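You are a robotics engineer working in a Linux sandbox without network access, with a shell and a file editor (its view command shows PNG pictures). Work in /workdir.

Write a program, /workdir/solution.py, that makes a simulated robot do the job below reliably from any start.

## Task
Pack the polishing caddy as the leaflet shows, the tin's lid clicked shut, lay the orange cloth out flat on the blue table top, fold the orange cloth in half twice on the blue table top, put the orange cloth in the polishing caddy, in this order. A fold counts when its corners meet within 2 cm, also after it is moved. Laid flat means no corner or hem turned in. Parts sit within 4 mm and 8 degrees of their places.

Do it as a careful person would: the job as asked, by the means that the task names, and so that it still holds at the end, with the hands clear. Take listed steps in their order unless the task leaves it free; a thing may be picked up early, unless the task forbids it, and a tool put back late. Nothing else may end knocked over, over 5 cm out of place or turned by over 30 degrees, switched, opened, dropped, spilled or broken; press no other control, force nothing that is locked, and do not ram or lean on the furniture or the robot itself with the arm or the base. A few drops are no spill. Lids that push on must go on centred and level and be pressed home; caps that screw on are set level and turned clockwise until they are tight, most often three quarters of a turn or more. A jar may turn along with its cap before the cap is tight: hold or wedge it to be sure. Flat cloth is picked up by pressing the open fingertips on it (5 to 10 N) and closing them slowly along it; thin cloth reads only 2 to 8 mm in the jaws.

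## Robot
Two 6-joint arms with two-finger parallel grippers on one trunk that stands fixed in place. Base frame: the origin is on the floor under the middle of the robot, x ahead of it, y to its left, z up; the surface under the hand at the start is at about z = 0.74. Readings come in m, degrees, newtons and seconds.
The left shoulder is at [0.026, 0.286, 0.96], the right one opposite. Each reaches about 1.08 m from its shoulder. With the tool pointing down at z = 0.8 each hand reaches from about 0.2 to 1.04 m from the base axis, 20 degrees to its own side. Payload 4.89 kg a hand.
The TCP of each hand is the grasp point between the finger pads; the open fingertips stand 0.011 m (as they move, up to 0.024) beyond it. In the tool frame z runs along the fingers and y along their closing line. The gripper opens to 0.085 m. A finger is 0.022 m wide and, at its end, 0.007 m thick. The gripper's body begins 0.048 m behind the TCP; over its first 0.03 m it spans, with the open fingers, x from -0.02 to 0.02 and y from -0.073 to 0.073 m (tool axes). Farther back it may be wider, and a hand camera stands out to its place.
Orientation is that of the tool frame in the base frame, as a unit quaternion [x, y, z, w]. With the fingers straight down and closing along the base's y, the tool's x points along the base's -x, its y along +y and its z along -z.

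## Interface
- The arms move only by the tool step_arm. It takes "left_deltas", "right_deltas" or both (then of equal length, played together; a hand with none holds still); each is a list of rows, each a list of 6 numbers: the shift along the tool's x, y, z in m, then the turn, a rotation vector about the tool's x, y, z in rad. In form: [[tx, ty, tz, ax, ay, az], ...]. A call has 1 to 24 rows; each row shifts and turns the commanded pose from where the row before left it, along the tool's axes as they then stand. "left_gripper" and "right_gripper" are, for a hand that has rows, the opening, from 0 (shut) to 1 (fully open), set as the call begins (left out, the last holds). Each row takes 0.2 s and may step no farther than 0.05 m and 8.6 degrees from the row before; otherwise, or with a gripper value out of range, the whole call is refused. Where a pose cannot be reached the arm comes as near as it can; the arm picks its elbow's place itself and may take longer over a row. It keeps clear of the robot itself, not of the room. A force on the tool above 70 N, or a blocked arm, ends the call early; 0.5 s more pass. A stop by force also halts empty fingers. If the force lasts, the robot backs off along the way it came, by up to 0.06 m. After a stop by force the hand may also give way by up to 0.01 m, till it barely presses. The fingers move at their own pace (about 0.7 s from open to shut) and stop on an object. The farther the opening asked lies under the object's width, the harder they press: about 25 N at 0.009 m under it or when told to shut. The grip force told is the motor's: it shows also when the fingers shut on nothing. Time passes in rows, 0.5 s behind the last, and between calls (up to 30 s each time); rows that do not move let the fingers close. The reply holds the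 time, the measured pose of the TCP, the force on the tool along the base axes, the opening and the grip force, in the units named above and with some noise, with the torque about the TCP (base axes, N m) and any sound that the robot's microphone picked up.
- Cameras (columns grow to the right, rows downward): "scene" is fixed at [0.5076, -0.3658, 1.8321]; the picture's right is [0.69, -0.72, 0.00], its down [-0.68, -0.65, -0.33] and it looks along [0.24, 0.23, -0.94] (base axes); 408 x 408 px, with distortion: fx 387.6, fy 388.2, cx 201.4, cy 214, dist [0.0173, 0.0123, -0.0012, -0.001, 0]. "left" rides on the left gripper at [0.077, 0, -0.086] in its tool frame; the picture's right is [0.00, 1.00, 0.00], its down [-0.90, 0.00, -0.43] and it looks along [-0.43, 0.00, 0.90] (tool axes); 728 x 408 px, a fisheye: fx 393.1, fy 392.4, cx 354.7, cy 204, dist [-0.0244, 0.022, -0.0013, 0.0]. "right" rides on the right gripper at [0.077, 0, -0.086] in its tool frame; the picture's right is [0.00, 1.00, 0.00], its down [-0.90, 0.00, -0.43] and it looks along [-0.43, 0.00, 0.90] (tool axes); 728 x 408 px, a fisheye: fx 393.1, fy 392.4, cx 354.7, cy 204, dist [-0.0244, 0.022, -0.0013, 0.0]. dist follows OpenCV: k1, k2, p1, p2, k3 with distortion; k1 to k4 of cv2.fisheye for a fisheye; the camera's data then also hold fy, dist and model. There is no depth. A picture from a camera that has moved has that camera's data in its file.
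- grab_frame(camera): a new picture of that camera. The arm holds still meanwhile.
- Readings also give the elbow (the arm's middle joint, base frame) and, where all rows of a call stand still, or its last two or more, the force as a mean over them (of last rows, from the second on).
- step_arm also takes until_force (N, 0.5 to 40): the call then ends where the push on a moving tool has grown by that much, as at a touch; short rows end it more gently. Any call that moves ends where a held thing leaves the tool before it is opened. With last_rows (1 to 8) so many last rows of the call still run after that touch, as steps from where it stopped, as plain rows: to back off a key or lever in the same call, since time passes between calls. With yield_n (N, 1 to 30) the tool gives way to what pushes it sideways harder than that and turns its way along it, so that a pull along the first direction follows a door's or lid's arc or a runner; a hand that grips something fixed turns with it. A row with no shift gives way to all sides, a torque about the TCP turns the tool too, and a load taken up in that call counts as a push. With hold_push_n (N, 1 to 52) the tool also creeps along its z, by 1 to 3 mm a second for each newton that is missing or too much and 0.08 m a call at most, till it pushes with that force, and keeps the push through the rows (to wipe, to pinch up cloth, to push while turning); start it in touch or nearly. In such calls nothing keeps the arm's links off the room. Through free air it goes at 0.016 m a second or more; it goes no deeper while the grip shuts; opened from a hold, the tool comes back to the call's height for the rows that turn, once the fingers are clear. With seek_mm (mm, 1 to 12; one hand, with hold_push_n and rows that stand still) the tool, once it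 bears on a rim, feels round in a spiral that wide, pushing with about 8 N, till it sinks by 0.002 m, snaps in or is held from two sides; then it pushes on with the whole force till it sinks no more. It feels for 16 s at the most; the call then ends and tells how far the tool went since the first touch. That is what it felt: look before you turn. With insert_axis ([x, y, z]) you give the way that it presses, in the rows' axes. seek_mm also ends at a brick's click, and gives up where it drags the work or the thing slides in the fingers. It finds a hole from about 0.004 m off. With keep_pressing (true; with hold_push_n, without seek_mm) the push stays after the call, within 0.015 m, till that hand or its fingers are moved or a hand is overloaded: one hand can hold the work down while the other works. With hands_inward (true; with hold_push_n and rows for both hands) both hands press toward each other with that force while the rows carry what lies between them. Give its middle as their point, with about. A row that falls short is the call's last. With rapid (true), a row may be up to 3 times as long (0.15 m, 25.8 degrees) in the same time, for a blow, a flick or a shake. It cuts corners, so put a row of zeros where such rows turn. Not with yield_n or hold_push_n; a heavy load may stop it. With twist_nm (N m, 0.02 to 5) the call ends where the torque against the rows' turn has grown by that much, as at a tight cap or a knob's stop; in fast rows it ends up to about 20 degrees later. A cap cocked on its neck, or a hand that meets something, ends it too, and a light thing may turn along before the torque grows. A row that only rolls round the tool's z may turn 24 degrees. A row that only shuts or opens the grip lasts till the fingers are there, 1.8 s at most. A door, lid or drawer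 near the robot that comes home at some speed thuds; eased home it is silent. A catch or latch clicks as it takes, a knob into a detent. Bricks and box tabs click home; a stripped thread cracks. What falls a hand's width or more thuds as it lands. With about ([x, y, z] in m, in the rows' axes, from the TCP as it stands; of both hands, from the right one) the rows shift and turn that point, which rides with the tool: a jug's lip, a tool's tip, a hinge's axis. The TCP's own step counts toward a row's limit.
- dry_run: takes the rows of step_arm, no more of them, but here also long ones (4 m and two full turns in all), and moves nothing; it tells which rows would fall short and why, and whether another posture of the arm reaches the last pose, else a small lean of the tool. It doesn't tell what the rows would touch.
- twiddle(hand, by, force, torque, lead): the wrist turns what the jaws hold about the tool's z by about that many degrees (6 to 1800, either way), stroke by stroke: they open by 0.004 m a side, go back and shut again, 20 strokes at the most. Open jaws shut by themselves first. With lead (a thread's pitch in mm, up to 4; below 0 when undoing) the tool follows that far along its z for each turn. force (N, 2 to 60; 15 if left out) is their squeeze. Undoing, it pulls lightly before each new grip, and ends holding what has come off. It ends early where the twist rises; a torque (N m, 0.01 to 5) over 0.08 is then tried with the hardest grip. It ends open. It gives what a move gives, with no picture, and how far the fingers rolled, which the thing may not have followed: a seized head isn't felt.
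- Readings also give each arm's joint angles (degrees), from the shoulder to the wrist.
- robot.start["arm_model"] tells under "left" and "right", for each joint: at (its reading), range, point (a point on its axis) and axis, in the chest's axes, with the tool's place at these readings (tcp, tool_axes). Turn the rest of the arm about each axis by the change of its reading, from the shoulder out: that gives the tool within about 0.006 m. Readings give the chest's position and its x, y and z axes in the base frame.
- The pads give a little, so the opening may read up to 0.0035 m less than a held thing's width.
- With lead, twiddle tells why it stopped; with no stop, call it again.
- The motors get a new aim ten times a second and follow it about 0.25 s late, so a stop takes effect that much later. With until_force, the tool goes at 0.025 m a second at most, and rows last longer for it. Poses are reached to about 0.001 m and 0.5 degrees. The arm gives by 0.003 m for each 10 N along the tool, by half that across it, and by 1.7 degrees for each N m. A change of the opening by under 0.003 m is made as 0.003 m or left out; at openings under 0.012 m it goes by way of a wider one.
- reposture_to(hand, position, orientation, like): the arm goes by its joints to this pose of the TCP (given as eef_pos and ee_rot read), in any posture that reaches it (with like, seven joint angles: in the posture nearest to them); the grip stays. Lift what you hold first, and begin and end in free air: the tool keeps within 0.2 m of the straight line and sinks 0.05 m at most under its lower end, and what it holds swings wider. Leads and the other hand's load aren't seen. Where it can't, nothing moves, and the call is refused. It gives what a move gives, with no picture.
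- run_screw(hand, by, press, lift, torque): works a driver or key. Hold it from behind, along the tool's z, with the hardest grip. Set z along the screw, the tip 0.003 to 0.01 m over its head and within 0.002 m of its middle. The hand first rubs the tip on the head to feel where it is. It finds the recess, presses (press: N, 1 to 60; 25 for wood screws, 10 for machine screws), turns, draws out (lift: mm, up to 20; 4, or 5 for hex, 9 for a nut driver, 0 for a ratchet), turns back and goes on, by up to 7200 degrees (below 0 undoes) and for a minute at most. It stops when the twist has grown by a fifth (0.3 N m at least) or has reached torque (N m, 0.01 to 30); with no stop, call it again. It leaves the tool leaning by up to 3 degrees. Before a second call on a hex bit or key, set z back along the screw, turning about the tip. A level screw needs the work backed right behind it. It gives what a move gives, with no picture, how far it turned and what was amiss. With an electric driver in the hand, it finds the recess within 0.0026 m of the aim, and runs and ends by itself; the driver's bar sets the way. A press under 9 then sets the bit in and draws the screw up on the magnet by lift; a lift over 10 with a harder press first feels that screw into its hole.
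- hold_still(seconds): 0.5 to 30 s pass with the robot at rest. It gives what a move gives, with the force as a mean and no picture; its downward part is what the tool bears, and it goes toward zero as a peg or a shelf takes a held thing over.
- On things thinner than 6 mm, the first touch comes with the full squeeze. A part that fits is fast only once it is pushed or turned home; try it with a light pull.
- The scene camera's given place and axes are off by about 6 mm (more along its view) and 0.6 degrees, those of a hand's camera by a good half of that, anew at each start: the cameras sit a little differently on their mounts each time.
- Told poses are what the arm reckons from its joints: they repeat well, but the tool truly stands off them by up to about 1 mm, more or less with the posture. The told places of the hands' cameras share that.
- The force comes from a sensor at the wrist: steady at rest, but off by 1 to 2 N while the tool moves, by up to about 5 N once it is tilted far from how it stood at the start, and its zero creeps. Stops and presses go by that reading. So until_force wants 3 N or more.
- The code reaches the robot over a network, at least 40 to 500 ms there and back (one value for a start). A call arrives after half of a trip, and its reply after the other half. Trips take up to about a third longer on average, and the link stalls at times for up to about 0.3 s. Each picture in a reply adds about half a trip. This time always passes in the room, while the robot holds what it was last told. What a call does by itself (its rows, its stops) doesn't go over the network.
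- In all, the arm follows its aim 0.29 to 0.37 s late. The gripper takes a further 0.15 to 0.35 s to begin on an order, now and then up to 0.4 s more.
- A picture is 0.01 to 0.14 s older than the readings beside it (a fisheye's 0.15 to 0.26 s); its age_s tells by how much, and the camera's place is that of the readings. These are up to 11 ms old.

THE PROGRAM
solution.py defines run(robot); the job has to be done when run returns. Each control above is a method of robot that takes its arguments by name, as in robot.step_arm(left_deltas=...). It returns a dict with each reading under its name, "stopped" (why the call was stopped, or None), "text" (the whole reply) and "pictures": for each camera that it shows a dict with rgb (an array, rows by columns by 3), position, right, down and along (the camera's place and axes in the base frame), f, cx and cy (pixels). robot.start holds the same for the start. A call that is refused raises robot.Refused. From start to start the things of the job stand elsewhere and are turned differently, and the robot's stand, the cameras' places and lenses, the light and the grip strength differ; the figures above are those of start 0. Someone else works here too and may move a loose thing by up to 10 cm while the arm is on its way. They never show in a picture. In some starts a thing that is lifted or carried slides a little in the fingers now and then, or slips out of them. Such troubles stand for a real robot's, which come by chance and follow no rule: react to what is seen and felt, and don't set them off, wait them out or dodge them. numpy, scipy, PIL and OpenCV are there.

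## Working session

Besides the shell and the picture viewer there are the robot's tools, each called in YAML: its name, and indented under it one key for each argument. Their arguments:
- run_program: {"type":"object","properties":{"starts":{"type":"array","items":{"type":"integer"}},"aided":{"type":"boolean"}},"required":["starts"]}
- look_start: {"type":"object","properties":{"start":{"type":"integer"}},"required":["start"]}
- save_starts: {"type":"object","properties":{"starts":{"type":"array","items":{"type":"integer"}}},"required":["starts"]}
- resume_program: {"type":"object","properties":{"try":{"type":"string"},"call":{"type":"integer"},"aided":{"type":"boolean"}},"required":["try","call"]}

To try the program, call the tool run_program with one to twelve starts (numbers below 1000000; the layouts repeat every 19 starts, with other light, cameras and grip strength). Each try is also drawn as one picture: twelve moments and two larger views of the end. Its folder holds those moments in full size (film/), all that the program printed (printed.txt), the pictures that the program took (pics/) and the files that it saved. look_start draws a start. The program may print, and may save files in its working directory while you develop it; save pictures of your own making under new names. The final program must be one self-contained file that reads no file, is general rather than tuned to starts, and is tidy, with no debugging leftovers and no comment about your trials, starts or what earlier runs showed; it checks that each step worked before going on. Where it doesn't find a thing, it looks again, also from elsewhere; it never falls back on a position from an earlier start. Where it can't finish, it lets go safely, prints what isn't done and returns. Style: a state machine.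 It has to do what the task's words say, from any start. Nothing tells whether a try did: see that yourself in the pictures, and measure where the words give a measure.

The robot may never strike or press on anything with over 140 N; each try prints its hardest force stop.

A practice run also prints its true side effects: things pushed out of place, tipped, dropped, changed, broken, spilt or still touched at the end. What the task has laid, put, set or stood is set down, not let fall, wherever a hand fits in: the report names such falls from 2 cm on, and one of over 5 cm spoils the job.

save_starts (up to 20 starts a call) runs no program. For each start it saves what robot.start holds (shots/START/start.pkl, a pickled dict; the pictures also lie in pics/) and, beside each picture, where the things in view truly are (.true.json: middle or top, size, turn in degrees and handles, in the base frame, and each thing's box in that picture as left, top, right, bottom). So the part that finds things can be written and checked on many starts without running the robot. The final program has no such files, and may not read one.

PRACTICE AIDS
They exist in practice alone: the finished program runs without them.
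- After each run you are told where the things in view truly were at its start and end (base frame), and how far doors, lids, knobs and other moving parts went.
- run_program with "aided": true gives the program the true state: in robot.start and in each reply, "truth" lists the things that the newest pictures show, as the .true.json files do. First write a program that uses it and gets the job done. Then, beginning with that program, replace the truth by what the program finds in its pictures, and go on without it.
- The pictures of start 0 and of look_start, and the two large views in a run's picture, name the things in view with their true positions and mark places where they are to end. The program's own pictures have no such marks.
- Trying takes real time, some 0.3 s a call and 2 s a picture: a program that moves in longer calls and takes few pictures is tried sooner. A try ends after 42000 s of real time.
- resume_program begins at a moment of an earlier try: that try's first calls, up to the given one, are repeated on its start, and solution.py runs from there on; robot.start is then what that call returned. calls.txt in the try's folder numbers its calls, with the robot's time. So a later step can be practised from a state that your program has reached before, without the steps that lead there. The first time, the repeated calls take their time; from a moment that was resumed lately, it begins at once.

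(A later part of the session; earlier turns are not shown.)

View /workdir/tmp/m.png

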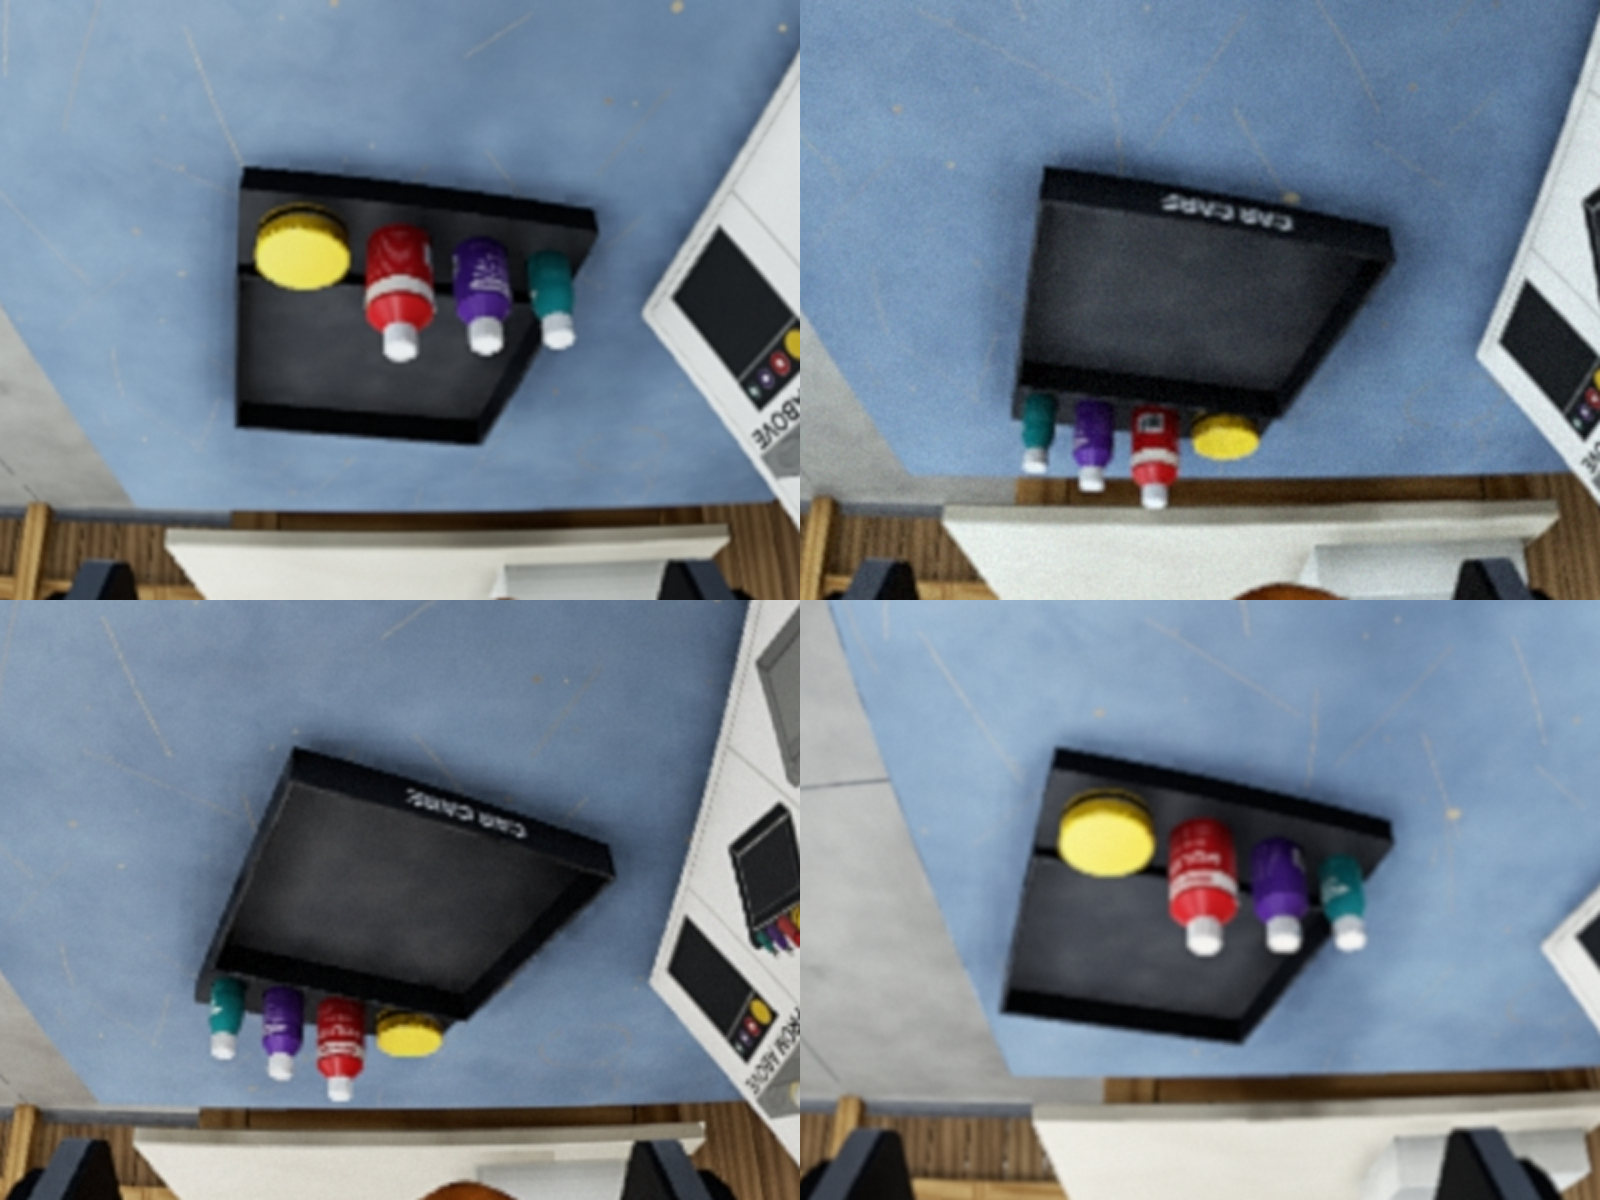

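```bash
cd /workdir && ls && wc -l src/*.py solution.py && cat build.sh && cat src/folding.py
```

```text
__pycache__
an.py
an10.py
an11.py
an12.py
an13.py
an14.py
an15.py
an16.py
an17.py
an18.py
an19.py
an2.py
an20.py
an3.py
an4.py
an5.py
an6.py
an7.py
an8.py
an9.py
build.sh
dev
mk.py
mont.py
pics
runs
shots
show.sh
solution.py
src
start0
sum.sh
tmp
tools_sheet.py
tools_tab.py
    32 src/cloth0.py
   178 src/finders.py
   394 src/folding.py
    84 src/job.py
   274 src/motion.py
    36 src/pack.py
   361 src/packing.py
   159 src/scene.py
   286 src/vision.py
  1772 solution.py
  3576 total
#!/bin/sh
# build.sh [extra files]: concatenates the sources into solution.py
cd /workdir; cat src/motion.py src/pack.py src/vision.py src/finders.py src/scene.py src/packing.py src/folding.py src/job.py "$@" > solution.py
python3 -m py_compile solution.py && wc solution.py


# ---------------------------------------------------------------- the cloth's shapes and the hands' paths

SHEET, STRIP, PACKET = range(3)   # the cloth after no, one and two folds
SIZES = {SHEET: (CLOTH, CLOTH, 0.016), STRIP: (CLOTH, CLOTH / 2, 0.028), PACKET: (CLOTH / 2, CLOTH / 2, 0.036)}
BEARING, TILT = 84, 55            # how a hand comes along the table's edge to what hangs over it
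OFF_EDGE, DIP = 0.0175, 0.031     # how far before that edge its fingertips are, and how far they first dip
STRIP_OUT, CORNER_OUT = 0.02, 0.035     # how far the strip's end and the packet's open corner hang over that edge
WIDEST_STRIP = 0.169              # a strip that is wider on average has hems that do not meet
FOUR_PLIES = 0.0036               # the least that the jaws read on the packet's four plies
Clamp = namedtuple("Clamp", "tip middle diagonal length roll")      # where and how the packet's open corner is held


def sides(corners):
    return np.roll(corners, -1, 0) - corners


def has_shape(cloth, shape):
    """Whether the outline is a rectangle of the size that the cloth has after that many folds."""
    length, width, slack = SIZES[shape]
    errors = np.r_[np.sort(norm(sides(cloth.corners))) - [width, width, length, length],
                   norm(cloth.corners[:2] - cloth.corners[2:]) - np.hypot(length, width)]
    return abs(errors).max() < slack and abs(cloth.area - length * width) < slack * (length + width)


def hems(corners):
    """The sides of an outline that look most like a whole hem: as long as one, and square at both ends."""
    runs = sides(corners)
    ways = runs / norm(runs)[:, None]
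    slant = abs((ways * np.roll(ways, 1, 0)).sum(1))
    cost = abs(norm(runs) - CLOTH) / 0.03 + 3 * (slant + np.roll(slant, -1)) + 2 * (corners + runs / 2)[:, 0]
    return [(corners[k], corners[k] + runs[k]) for k in np.argsort(cost) if cost[k] < cost.min() + 1]


def strip_ends(corners):
    """The near end and the far end of the strip, each from right to left."""
    return [end[np.argsort(end[:, 1])] for end in np.split(corners[np.argsort(corners[:, 0])], 2)]


def lay_curve(length, drag, rest, count):
    """How a hand lays down cloth that hangs this long: the share still to go, the distance from the end, the height."""
    return [(s, drag * s ** 3 + length * s ** 2, rest + (length + 0.004 - rest) * s) for s in np.linspace(1, 0, count)]


def slanted(tip, bearing, tilt, yaw):
    """The shut fingertips at tip, pointing along bearing and tilted that far from straight down."""
    return pose_at(tip, yaw, toward(bearing) * tilt, TIP)


def tip_of(pose):
    return placed(Z * TIP, pose)


def pointing(pose):
    return unit(flat(axes(pose)[:, 2]))


def parted(pose, opening):
    """The pose at which the lower fingertip, at this opening, stands where it does in the shut pose."""
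    _, line, along = axes(pose).T
    return shifted(pose, line * np.sign(line[2]) * opening / 2 + along * (TIP - tip_reach(opening)))


def dipped(poses, opening, back=0.0):
    """Open hands with the lower finger under the level of the table top, and this far back from the cloth."""
    return {h: shifted(parted(pose, opening), -Z * DIP - pointing(pose) * back) for h, pose in poses.items()}


def page_turn(edge, near, far, last_tilt):
    """Waypoints on which both hands carry the strip's overhanging end over to its far end."""
    along, waypoints = unit((far - near).sum(0)), [{} for _ in range(25)]
    across = np.cross(Z, along)
    for hand, side, corner, goal in zip(("right", "left"), (1, -1), near, far):
        start = np.array([edge - OFF_EDGE, corner[1] + side * 0.018, TABLE + 0.008])
        beyond, inset = (start - goal) @ along + CLOTH + 0.0095, (start - corner) @ across - 0.004 * (side > 0)
        end = at(goal - along * beyond + across * inset, TABLE + 0.014)
        for waypoint, t in zip(waypoints, np.linspace(0, 1, len(waypoints))):
            bearing = side * (BEARING + (180 - 2 * BEARING) * t)
            share = 0.25 * (1 - np.cos(np.pi * t)) + 0.5 * t
            tip = start + (end - start) * share + Z * 0.1 * (share / 0.36) ** 0.8 * abs((1 - share) / 0.64) ** 1.45
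            waypoint[hand] = slanted(tip, bearing, TILT + (last_tilt - TILT) * t, bearing + 90 - side * 180 * t)
    return waypoints


def dangling(clamp, tip, angle, bend, tilt):
    """The waypoint of the hand that holds the packet's corner, turned by angle and bent down along the diagonal."""
    yaw = BEARING + clamp.roll
    frame = turn(angle) @ spin(np.cross(Z, clamp.diagonal) * bend) @ axes(slanted(tip, BEARING, tilt, yaw))
    return {"right": pose_of(tip, frame, yaw + angle, TIP)}


class Pinches:
    """Two pinches on the cloth that move as if they sat on one bar."""

    def __init__(self, poses):
        self.middle = at(np.mean([tip_of(pose) for pose in poses.values()], 0), TABLE + 0.002)
        self.places = {h: (flat(tip_of(pose) - self.middle), pose[3]) for h, pose in poses.items()}

    def at(self, middle, angle=0.0, lean=(0.0, 0.0), left_lean=None):
        leans = {"right": lean, "left": lean if left_lean is None else left_lean}
        return {h: pose_at(middle + turn(angle) @ place, yaw + angle, leans[h], TIP) for h, (place, yaw) in self.places.items()}


# ---------------------------------------------------------------- folding

class Folding(Worker):
    """The steps that lay the cloth flat, fold it twice and put it in the tray."""

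    def __init__(self, robot):
        super().__init__(robot)
        self.shape = None         # the shape that the cloth was last given
        self.open_corner = None   # where the packet's four free corners lie
        self.clamp = self.angle = None
        self.spreads, self.bite = 0, 0.022

    # -------- planning

    def roomiest(self, options, waypoints_of, opening, *but, enough=0.012):
        """The first option whose waypoints have room to spare, or else the one with the most room."""
        best = (-np.inf, None)
        for option in options:
            room = self.margin(waypoints_of(option), opening, *but)
            if room > enough:
                return option
            best = max(best, (room, option), key=lambda pair: pair[0])
        if best[0] < -0.01:
            raise Trouble("there is no room to handle the cloth")
        return best[1]

    def leftmost(self, farthest):
        """The y up to which other things take up the table, as far out as this x."""
        posts = self.scene.posts("cloth")
        posts = posts[posts[:, 0] < farthest]
        return np.max(posts[:, 1] + posts[:, 2], initial=-0.5)

    def lay_path(self, clamp, angle, first_tilt, last_tilt):
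        """Waypoints that lay the hanging packet along a diagonal of the tray; the last one is clear of it."""
        way = turn(angle) @ clamp.diagonal
        end = on_caddy(self.scene.caddy, [0, TRAY, TABLE]) + turn(angle) @ flat(clamp.tip - clamp.middle) + way * 0.006
        return [dangling(clamp, end + way * ahead + Z * height, angle, 15 * share, last_tilt + (first_tilt - last_tilt) * share)
                for share, ahead, height in lay_curve(clamp.length, 0.035, 0.022, 15) + [(0.0, -self.bite - 0.014, 0.034)]]

    def plan_lay(self, clamps):
        """Of the ways to hold the packet and the tray's four corners, the handiest; it should not hang by the bottles."""
        def cost(option):
            clamp, angle, _, last_tilt = option
            way = wrap(heading(clamp.diagonal) + angle - self.scene.caddy[2] - 45)
            return abs(angle + 45) + 4 * abs(wrap(way, 90)) + 5 * (40 - last_tilt) + 20 * (clamp.roll > 0) + 200 * (abs(way) < 45)

        ways = np.add.outer(np.arange(45, 360, 90), (0, 8, -8)).ravel()
        angles = wrap(self.scene.caddy[2] + ways - heading(clamps[0].diagonal) + 70) - 70
        options = [(clamp, angle, *tilts) for clamp, angle, tilts in product(clamps, angles, ((55, 40), (40, 25), (40, 12)))]
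        return self.roomiest(sorted(options, key=cost), lambda option: self.lay_path(*option)[::3], 0.022, "caddy", enough=0.006)

    # -------- handling

    def pinch(self, points, line, yaw, opening, force):
        """Presses both hands' open fingertips on the cloth, shuts them along the line and lifts a little."""
        arms, yaw = self.arms, yaw + wrap(heading(line) - 90 - yaw, 180)
        poses = {h: pose_at(at(point, TABLE + 0.005), yaw, back=tip_reach(opening)) for h, point in points.items()}
        self.hop({h: shifted(pose, Z * 0.02) for h, pose in poses.items()}, opening)
        arms.rest()
        zero = np.mean([arms.force(h)[2] for h in HANDS])
        arms.go({h: shifted(pose, flat(arms.aim[h] - arms.measured(h))) for h, pose in poses.items()}, step=0.01)
        arms.stay(HANDS, 4, hold_push_n=force + float(np.clip(zero, -2, 2)))
        arms.nudge(HANDS, Z * (TIP - tip_reach(opening)) / 2, grip=0)
        arms.stay(HANDS, 2)
        pinches = Pinches({h: np.r_[arms.measured(h)[:3], poses[h][3:]] for h in HANDS})
        arms.nudge(HANDS, Z * 0.03, step=0.015)
        arms.rest()
        self.check_hold(*HANDS)
        return pinches

    def hem_middles(self, ends, yaw):
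        """Each hand looks at a hem from over its middle, where the errors at its two ends cancel."""
        self.hop({h: overlook(pair.mean(0), 0.32, yaw) for h, pair in ends.items()}, 0.04)
        middles = {}
        for hand, pair in ends.items():
            cloth = find_cloth([self.look(hand)], pair.mean(0))
            seen = cloth and np.array([cloth.exact[np.argmin(norm(cloth.exact - end))] for end in pair])
            if cloth is None or norm(seen - pair).max() > 0.02:
                raise Trouble("the cloth is not where it was")
            middles[hand] = seen.mean(0)
        return middles

    def check_hold(self, *hands):
        if min(self.arms.width(h) for h in hands) < 0.001:
            raise Trouble("the fingers did not get the cloth")

    def release(self, inward, away):
        """Opens the pinches toward the cloth, so that the outer fingers stay where they are, and backs away."""
        arms = self.arms
        lines = {h: axes(arms.aim[h])[:, 1] * np.sign(axes(arms.aim[h])[:, 1] @ inward) for h in HANDS}
        arms.move(*[{h: shifted(arms.aim[h], lines[h] * 0.005 * k) for h in HANDS} for k in (1, 2, 3, 3, 3)], grip=0.03)
        arms.go(*[{h: shifted(arms.aim[h], Z * up - inward * out) for h in HANDS}
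                  for out, up in ((away, 0.02), (away + 0.01, 0.06))], step=0.015)
        arms.go({h: raised(arms.aim[h], CRUISE) for h in HANDS})

    def slide(self, poses, opening, **options):
        """Presses the left fingertips lightly on the cloth at the first pose and takes it along through the others."""
        arms = self.arms
        self.hop({"left": shifted(poses[0], Z * 0.025)}, opening)
        arms.go({"left": shifted(poses[0], Z * 0.012)})
        arms.rest()
        push = float(max(1.0, 4 + arms.force("left")[2]))
        arms.move({"left": shifted(poses[0], -Z * 0.006)}, until_force=3, step=0.004)
        arms.stay(["left"], 2, hold_push_n=push)
        level = arms.aim["left"][2] - poses[0][2]
        arms.go(*[{"left": shifted(pose, Z * level)} for pose in poses[1:] + poses[-1:]], hold_push_n=push, **options)
        arms.nudge(["left"], Z * 0.06, step=0.02)

    def clamp_overhang(self, poses, opening, back):
        """Slips the lower fingers under cloth that hangs over the table's edge, lifts it and shuts the upper ones on it."""
        arms = self.arms
        self.hop(dipped(poses, opening, back), opening)
        arms.go(dipped(poses, opening), step=0.012)
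        arms.go({h: parted(pose, opening) for h, pose in poses.items()}, step=0.008)
        for width in (0.042, 0.026, 0.013, 0.0):
            arms.go({h: parted(pose, max(width, 0.003)) for h, pose in poses.items()}, grip=width)
        arms.stay(poses, 2)
        self.check_hold(*poses)

    def unclamp(self, hands, opening):
        self.arms.move(*[{h: parted(self.arms.aim[h], opening) for h in hands}] * 2, grip=opening)

    # -------- states

    def inspect_cloth(self, middle=None, height=0.46, yaw=0):
        """Looks at the cloth and names the step that its shape and place call for."""
        scene = self.scene
        cloth = self.view_cloth(scene.cloth.corners.mean(0) if middle is None else middle, height, yaw)
        if scene.in_tray(cloth.corners.mean(0), 0.0):
            return "check_all"
        if has_shape(cloth, SHEET):
            self.shape = SHEET
            return "fold_once"
        if self.shape is None or not has_shape(cloth, self.shape):
            return "spread"
        if self.shape == STRIP:
            if cloth.area > WIDEST_STRIP * CLOTH:
                return "spread"
            near, far = strip_ends(cloth.corners)
            ready = abs(scene.edge - STRIP_OUT - near[:, 0].mean()) < 0.011 and abs(heading((far - near).sum(0))) < 4
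            return "fold_again" if ready else "pull_strip"
        self.open_corner = cloth.corners[np.argmin(norm(cloth.corners - self.open_corner))]
        askew = wrap(heading(self.open_corner - cloth.corners.mean(0)) + 150)
        return "take_packet" if abs(scene.edge - CORNER_OUT - self.open_corner[0]) < 0.007 and abs(askew) < 22 else "swing_packet"

    def spread(self):
        """Takes both ends of a hem, lets the cloth hang from them and lays it out, far side first."""
        arms, scene, choices = self.arms, self.scene, hems(self.scene.cloth.exact)
        if self.spreads >= 5:
            return None
        if self.shape == STRIP:
            choices = [min(choices, key=lambda hem: hem[0][1] + hem[1][1])]
        hem, self.shape = choices[self.spreads % len(choices)], None
        self.spreads += 1
        inward = np.cross(Z, unit(hem[1] - hem[0]))
        right, left = sorted(hem, key=lambda corner: corner[1] + 0.2 * corner[0])
        along, length = unit(left - right), CLOTH - 0.036
        points = {"right": right + along * 0.0165 + inward * 0.0135, "left": left - along * 0.0165 + inward * 0.0145}
        pinches, angle = self.pinch(points, inward, 0, 0.04, 6), wrap(90 - heading(along))
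        x = max(scene.edge + 0.03, 0.45) + 0.032
        end = np.array([x, max(0.08, self.leftmost(x + 0.34) + 0.2), TABLE])
        up = at(np.minimum(pinches.middle + inward * 0.07, [0.66, 1, 1]), TABLE + 0.27)
        hang = end + (X + Z) * (length + 0.03)
        arms.go(*[pinches.at(up + (hang - up) * t, angle * (0.15 + 0.85 * t), X * 28 * t) for t in np.linspace(0, 1, 13)], step=0.03)
        self.check_hold(*HANDS)
        arms.go(*[pinches.at(end + X * ahead + Z * height, angle, X * 28)
                  for _, ahead, height in lay_curve(length, 0.03, 0.008, 18)], step=0.035)
        self.release(X, 0.03)
        return self.inspect_cloth(end + X * 0.13)

    def fold_once(self):
        """Lifts the cloth by its middle line, so that the halves hang together, and lays it down as a strip."""
        arms, scene, corners = self.arms, self.scene, self.scene.cloth.exact
        a, b, c, d = np.roll(corners, -np.argmin(corners @ (X + Y)), 0)
        along, length = unit(c + d - a - b), CLOTH / 2 - 0.025
        across, middles = np.cross(along, Z), self.hem_middles({"right": np.array([a, b]), "left": np.array([c, d])}, heading(along))
        points = {"right": middles["right"] + along * 0.017 - across * 0.004, "left": middles["left"] - along * 0.017 - across * 0.0054}
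        pinches, angle = self.pinch(points, across, 90, 0.05, 8), -heading(along)
        x = max(scene.edge + 0.03, 0.40) + 0.16
        end = np.array([x, max(0.04, self.leftmost(x + 0.2) + 0.13) - 0.042 + length, TABLE])
        arms.go(pinches.at(pinches.middle + Z * (length + 0.04)), step=0.025)
        arms.go(pinches.at(end - Y * (length + 0.06) + Z * (length + 0.035), angle, -Y * 16), step=0.025)
        arms.rest()
        self.check_hold(*HANDS)
        arms.go(*[pinches.at(end - Y * ahead + Z * height, angle, -Y * (33 - 17 * share), -Y * (55 - 39 * share))
                  for share, ahead, height in lay_curve(length, 0.04, 0.012, 14)], step=0.025)
        self.release(-Y, 0.01)
        self.shape = STRIP
        return self.inspect_cloth(end - Y * 0.06, 0.34, 90)

    def pull_strip(self):
        """Slides the strip till its near end hangs over the table's edge, where both hands have room."""
        edge, (near, far) = self.scene.edge, strip_ends(self.scene.cloth.corners)
        along = unit((far - near).sum(0))

        def turning(lane):
            return page_turn(edge, *strip_ends(rectangle(0, CLOTH, lane, lane + CLOTH / 2, TABLE) + X * (edge - STRIP_OUT)), 50)[::2]

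        lane = self.roomiest(max(0.13, 0.56 - edge) + np.arange(0, 0.121, 0.02), turning, 0.018)
        goal = np.array([edge - STRIP_OUT + 0.15, lane + CLOTH / 4, TABLE + 0.003])
        self.slide([pose_at(at(near.mean(0) + along * 0.15, goal[2]), heading(along), back=tip_reach(FULL)),
                    pose_at(goal, back=tip_reach(FULL))], FULL, step=0.012)
        return self.inspect_cloth(goal, 0.34, 90)

    def fold_again(self):
        """Clamps both plies of the overhanging end from either side and turns it over like a page."""
        arms, edge, (near, far) = self.arms, self.scene.edge, strip_ends(self.scene.cloth.exact)
        tilt = self.roomiest((50, 45, 40), lambda tilt: page_turn(edge, near, far, tilt)[::2], 0.018)
        first, *rest = page_turn(edge, near, far, tilt)
        self.clamp_overhang(first, 0.066, 0.045)
        arms.go(*rest, angle=8.5)
        self.unclamp(HANDS, 0.018)
        arms.go({h: shifted(arms.aim[h], -pointing(arms.aim[h]) * 0.042) for h in HANDS}, step=0.012)
        arms.nudge(HANDS, Z * 0.09)
        self.shape, self.open_corner = PACKET, far[0]
        return self.inspect_cloth(far.mean(0) - X * CLOTH / 4, 0.34, 90)

    def swing_packet(self):
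        """With one fingertip, turns the packet and brings its open corner over the table's edge."""
        edge, corner = self.scene.edge, self.open_corner
        out = unit(corner - self.scene.cloth.corners.mean(0))
        angle, pivot = wrap(-150 - heading(out)), corner - out * 0.15
        finger = at(corner - out * max(0.052, 1.2 * (edge + 0.01 - corner[0])), TABLE + 0.005)
        turned = pivot + turn(angle) @ (corner - pivot)
        shift = X * (edge - CORNER_OUT - turned[0]) + Y * max(0.0, max(0.15, 0.58 - edge) - turned[1])
        yaw = wrap(heading(out) + 90 + angle / 2, 180) - angle / 2
        self.slide([pose_at(pivot + turn(angle * t) @ (finger - pivot) + shift * t ** 3, yaw + angle * t, back=TIP)
                    for t in np.linspace(0, 1, 19)], 0.0, angle=8.5)
        self.open_corner = turned + shift
        return self.inspect_cloth(self.open_corner - toward(-150) * 0.11, 0.34, 0)

    def take_packet(self):
        """Clamps all four free corners at once, deeper if the jaws read too thin for that, and lifts the packet by them."""
        arms, corner = self.arms, self.open_corner
        diagonal = unit(self.scene.cloth.corners.mean(0) - corner)
        tip, middle = np.array([self.scene.edge - OFF_EDGE, corner[1] + self.bite, TABLE + 0.006]), corner + diagonal * 0.111
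        length = (middle - tip) @ diagonal + 0.111
        clamp = self.plan_lay([Clamp(tip, middle, diagonal, length, roll) for roll in (-90, 90)])[0]
        tilt = self.roomiest((55, 50, 45), lambda tilt: [dipped(dangling(clamp, tip, 0, 0, tilt), 0.068, 0.055)], 0.068)
        self.park("left")
        poses = dangling(clamp, tip, 0, 0, tilt)
        self.clamp_overhang(poses, 0.068, 0.031 + self.bite)
        if arms.width("right") < FOUR_PLIES and self.bite < 0.035:
            self.unclamp(["right"], 0.068)
            arms.go(dipped(poses, 0.068), dipped(poses, 0.068, 0.031 + self.bite), step=0.012)
            self.bite += 0.008
            return self.inspect_cloth(middle, 0.34, 0)
        arms.go(*[dangling(clamp, tip + diagonal * length * 0.7 * t * t + Z * (length + 0.06) * t, 0, 15 * t, tilt + (TILT - tilt) * t)
                  for t in np.linspace(0, 1, 10)[1:]])
        self.check_hold("right")
        self.clamp, self.angle = clamp, 0.0
        return "carry_packet"

    def carry_packet(self):
        """Carries the packet over the tray; the other hand then looks whether the caddy is still there."""
        arms, scene, clamp = self.arms, self.scene, self.clamp
        plan = self.plan_lay([clamp])
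        angle, tilt, z = plan[1] - self.angle, plan[2], TABLE + clamp.length + 0.13
        start, end = at(tip_of(arms.aim["right"]), z), at(tip_of(self.lay_path(*plan)[0]["right"]), z)
        middle = np.minimum((start + end) / 2, [0.68, 1, 2])
        way = [dangling(clamp, (1 - t) ** 2 * start + 2 * t * (1 - t) * middle + t * t * (end + unit(middle - end) * 0.03),
                        self.angle + angle * t, 15, TILT + (tilt - TILT) * t - 25 * np.sin(np.pi * t) * (abs(angle) > 100))
               for t in np.linspace(0, 1, 12)]
        arms.go(*[{"right": arms.reach["right"].nearest(waypoint["right"])} for waypoint in way])
        self.angle, before = plan[1], scene.caddy
        for yaw in (-90, -60):
            self.hop({"left": overlook(before, 0.55, yaw, 35)})
            view = self.look("left")
            view.hide(placed(hand_points(0.0), arms.aim["right"]))
            view.hide_colour("cloth")
            if scene.update_caddy([view]):
                break
        self.park("left")
        return "lay_packet" if norm((scene.caddy - before) * [1, 1, 0.002]) < 0.012 else "carry_packet"

    def lay_packet(self):
        """Lays the packet in the tray, and draws the lower finger out along the diagonal."""
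        arms, plan = self.arms, self.plan_lay([self.clamp])
        if abs(plan[1] - self.angle) > 20:
            return "carry_packet"
        first, *rest, out = self.lay_path(*plan)
        arms.go({"right": arms.reach["right"].nearest(shifted(first["right"], Z * 0.035))})
        arms.rest()
        self.check_hold("right")
        arms.go(first, *rest, step=0.025)
        self.unclamp(["right"], 0.022)
        pose = parted(out["right"], 0.022)
        arms.go({"right": pose}, step=0.008)
        arms.go({"right": arms.reach["right"].nearest(np.r_[pose[:3] + Z * 0.08, pose[3], pose[4:] * 0.6])}, step=0.02)
        return "check_all"
```

```bash
cd /workdir; cat dev/e16.py; cat tmp/mk16.py; cat dev/hook.py
```

```text
def run(robot):
    global V
    V=VARS[KEYS[round(float(robot.start['pictures']['scene']['position'].sum()),4)]]
    spy=Spy(robot); J=spy.job=Job(spy); S=J.scene; T=spy.T; log('VAR',V)
    S.edge=0.46; S.caddy=np.array([0.789,-0.351,21.])
    def true_cloth(*a):
        J.arms.rest(); C=np.array(spy.T['orange cloth']['own_corners']); spy.cloth('   CLOTH'); C[:,2]=TABLE+.003
        S.cloth=Cloth(C,C,.1,True); return 'x'
    def look_true(*a):
        spy.grab_frame('scene'); return true_cloth()
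    J.inspect_cloth=look_true; J.leftmost=lambda x:-1
    global hems
    hems=lambda c:[(c[3],c[0])]
    true_cloth(); J.spread(); J.fold_once(); J.arms.rest()
import sys,pickle
S=[16,35,54,73,92,111,130,149,168,187,206,225]
K={round(float(pickle.load(open(f'shots/{s}/start.pkl','rb'))['pictures']['scene']['position'].sum()),4):i for i,s in enumerate(S)}
s=''.join(open(f'src/{f}.py').read() for f in 'motion pack vision finders scene packing folding job'.split())
def rep(a,b):
    global s
    assert s.count(a)==1,a; s=s.replace(a,b)
rep('max(0.08, self.leftmost(x + 0.34) + 0.2)','0.0')
rep('x = max(scene.edge + 0.03, 0.40) + 0.16','x = 0.62')
rep('max(0.04, self.leftmost(x + 0.2) + 0.13) - 0.042 + length','0.04')
rep('along * 0.017 - across * 0.002, "left": (c + d) / 2 - along * 0.017 - across * 0.003','along * 0.0165 + across * V[1]/1000, "left": (c + d) / 2 - along * 0.0165 + across * V[2]/1000')
rep('self.pinch(points, across, 90, 0.05, 8)','self.pinch(points, across, 90, V[0]/1000, V[3])')
rep('inward * 0.0135','inward * 0.0145')
h=open('dev/hook.py').read().replace("        if hs and s.state in CLOTHY","        if 0 and s.state in CLOTHY").replace("d.update(s.job.cameras.get(camera,{}))","")
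open('solution.py','w').write(s+h+open('dev/e16.py').read()+f'\nKEYS={K}\nVARS={sys.argv[1]}\n')


import pickle, traceback, time, sys
_f=open('log.txt','w')
def _r(x):
    if isinstance(x,np.ndarray): return np.round(x,4).tolist()
    if isinstance(x,(float,np.floating)): return round(float(x),4)
    return x
def log(*a): print(*map(_r,a),file=_f,flush=True)
def mm(v): return np.round(np.asarray(v)*1000,1).tolist()
def things(r): return {x['name']+('_top' if 'top' in x else ''):x for x in (r.get('truth') or [])}
class Spy:
    def __init__(s,robot): s.r=robot; s.start=robot.start; s.Refused=robot.Refused; s.n=0; s.last=robot.start; s.T=things(robot.start); s.calls=0; s.job=None; s.state=''
    def who(s):
        f=sys._getframe(2)
        while f.f_code.co_name in('move','go','stay','nudge','rest','look','<lambda>','<listcomp>','<dictcomp>','note','step_arm','hold_still'): f=f.f_back
        return f.f_code.co_name
    def note(s,L,k,hs):
        s.last=L; s.calls+=1; s.T.update(things(L))
        if L['clock']>LIMIT: log('!! TIME LIMIT'); raise KeyboardInterrupt
        notes=[l[:200] for l in L['text'].split('\n') if l and not l.startswith(('left_','right_','clock','chest','stops so','hardest')) and 'joints allow' not in l and 'mean' not in l]
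        if hs or notes: log(f'#{s.calls} t{L["clock"]}',s.who(),hs and len(k[hs[0]+'_deltas']),{a:(round(float(v),2) if isinstance(v,float) else v) for a,v in k.items() if 'deltas' not in a and 'axis' not in a},*[f"{h[0]} {L[h+'_eef_pos']} F{L[h+'_ft_force']} w{L[h+'_width']}" for h in hs],*notes)
        if hs and s.state in CLOTHY and 'orange cloth' in s.T: s.cloth('  c')
        return L
    def cloth(s,tag):
        c=s.T['orange cloth']; C=np.array(c['own_corners'])
        log(tag,'own',np.round(C*1000).astype(int).tolist(),'open',c['lies_open'],'top',c['top_z'],'gap',int(1000*max(norm(a-b) for a in C for b in C)))
    def step_arm(s,**k): return s.note(s.r.step_arm(**k),k,[h for h in HANDS if h+'_deltas' in k])
    def hold_still(s,**k): return s.note(s.r.hold_still(**k),k,[])
    def grab_frame(s,camera):
        r=s.r.grab_frame(camera=camera); s.calls+=1; s.T.update(things(r))
        d=dict(r['pictures'][camera]); d['truth']=things(r); d['all']=dict(s.T); d['reading']={k:v for k,v in s.last.items() if k not in('pictures','truth','text','arm_model')}
        d.update(s.job.cameras.get(camera,{}))
        name=f'p{s.n:02d}_{s.state}_{camera[0]}'; cv2.imwrite(name+'.png',np.asarray(d.pop('rgb'))[...,::-1]); pickle.dump(d,open(name+'.pkl','wb')); s.n+=1
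        log(f'#{s.calls} pic',name)
        return r
CLOTHY=('fold_again','swing_packet','take_packet','lay_packet')
def report(J,spy):
    S,T=J.scene,spy.T
    if S.caddy is not None and 'polishing caddy' in T:
        K=T['polishing caddy']; log('   caddy',S.caddy,'err',mm(S.caddy[:2]-K['centre'][:2]),wrap(S.caddy[2]-K['yaw']))
        for n in PARTS:
            if n in S.parts and n in T and (n==J.name or spy.state in('survey','check_all')) and not(spy.state!='check_all' and spy.state.endswith(('cloth','spread','once','strip','again','packet'))):
                p=held_place(J.arms.measured(J.plan.hand),J.grip) if n==J.name and J.grip is not None else S.parts[n]
                log('   ',n,T[n]['centre'],'tilt',T[n].get('tilt'),'err',mm(p.origin+p.frame[:,2]*PARTS[n].height/2-T[n]['centre']),'off seat',mm(T[n]['centre']-seat(np.array([*K['centre'][:2],K['yaw']]),n)-Z*PARTS[n].height/2) if spy.state.startswith(('check','insert','press')) else '')
    if spy.state in('survey','fetch') and J.plan: log('   plan',*J.plan)
    if S.cloth and spy.state not in('fetch','set_down','insert','check_seat','press_lid'):
        log('   seen',np.round(S.cloth.corners[:,:2]*1000).astype(int).tolist(),'area',S.cloth.area,'edge',S.edge,'shape',J.shape)
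        if 'orange cloth' in T:
            O=np.array(T['orange cloth']['corners'])[:,:2]; log('   err',[mm(c-O[np.argmin(norm(O-c))]) for c in S.cloth.corners[:,:2]]); spy.cloth('   CLOTH')
def _wrap(name):
    f=getattr(Job,name)
    def g(J,*a,**k):
        spy=J.robot
        if a or k: return f(J,*a,**k)
        spy.job=J; spy.state=name; log('==',name,J.name if name in('set_down','insert','check_seat') else '','call',spy.calls); t=time.process_time()
        try: out=f(J)
        except Exception as e:
            log('!! TROUBLE',repr(e) if isinstance(e,Trouble) else traceback.format_exc()[-900:]); raise
        finally:
            try: report(J,spy)
            except Exception: log('report',traceback.format_exc()[-300:])
        log('   ->',out,'cpu',round(time.process_time()-t,1))
        return None if out in STOP_AT else out
    setattr(Job,name,g)
STOP_AT=(); LIMIT=900
for _n in 'survey fetch set_down insert check_seat press_lid inspect_cloth spread fold_once pull_strip fold_again swing_packet take_packet carry_packet lay_packet check_all recover'.split(): _wrap(_n)
def _logged(cls,name,fmt):
    f=getattr(cls,name)
    def g(*a,**k):
        out=f(*a,**k); log('   .',name,*fmt(a,out)); return out
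    setattr(cls,name,g)
_logged(Job,'lower',lambda a,o:[mm(o)])
_logged(Job,'seen_grip',lambda a,o:[mm(o[:3]),o[3]])
_logged(Job,'hook_lid',lambda a,o:[mm(o)])
_logged(Job,'sink',lambda a,o:[mm(o)])
_logged(Scene,'update_part',lambda a,o:[a[2],o,*([a[0].parts[a[2]].origin,round(float(a[0].parts[a[2]].frame[2,2]),3),round(a[0].parts[a[2]].share,2),a[0].in_seat(a[2])] if o else [])])
_logged(Job,'hem_middles',lambda a,o:[mm(o['right'][:2]),mm(o['left'][:2])])
_logged(Job,'margin',lambda a,o:[o])
_logged(Job,'plan_lay',lambda a,o:[o[0].roll,*o[1:]])
_logged(Scene,'update_caddy',lambda a,o:[o,a[0].caddy])
def run(robot):
    try: Job(Spy(robot)).run()
    except KeyboardInterrupt: print('time limit')
```

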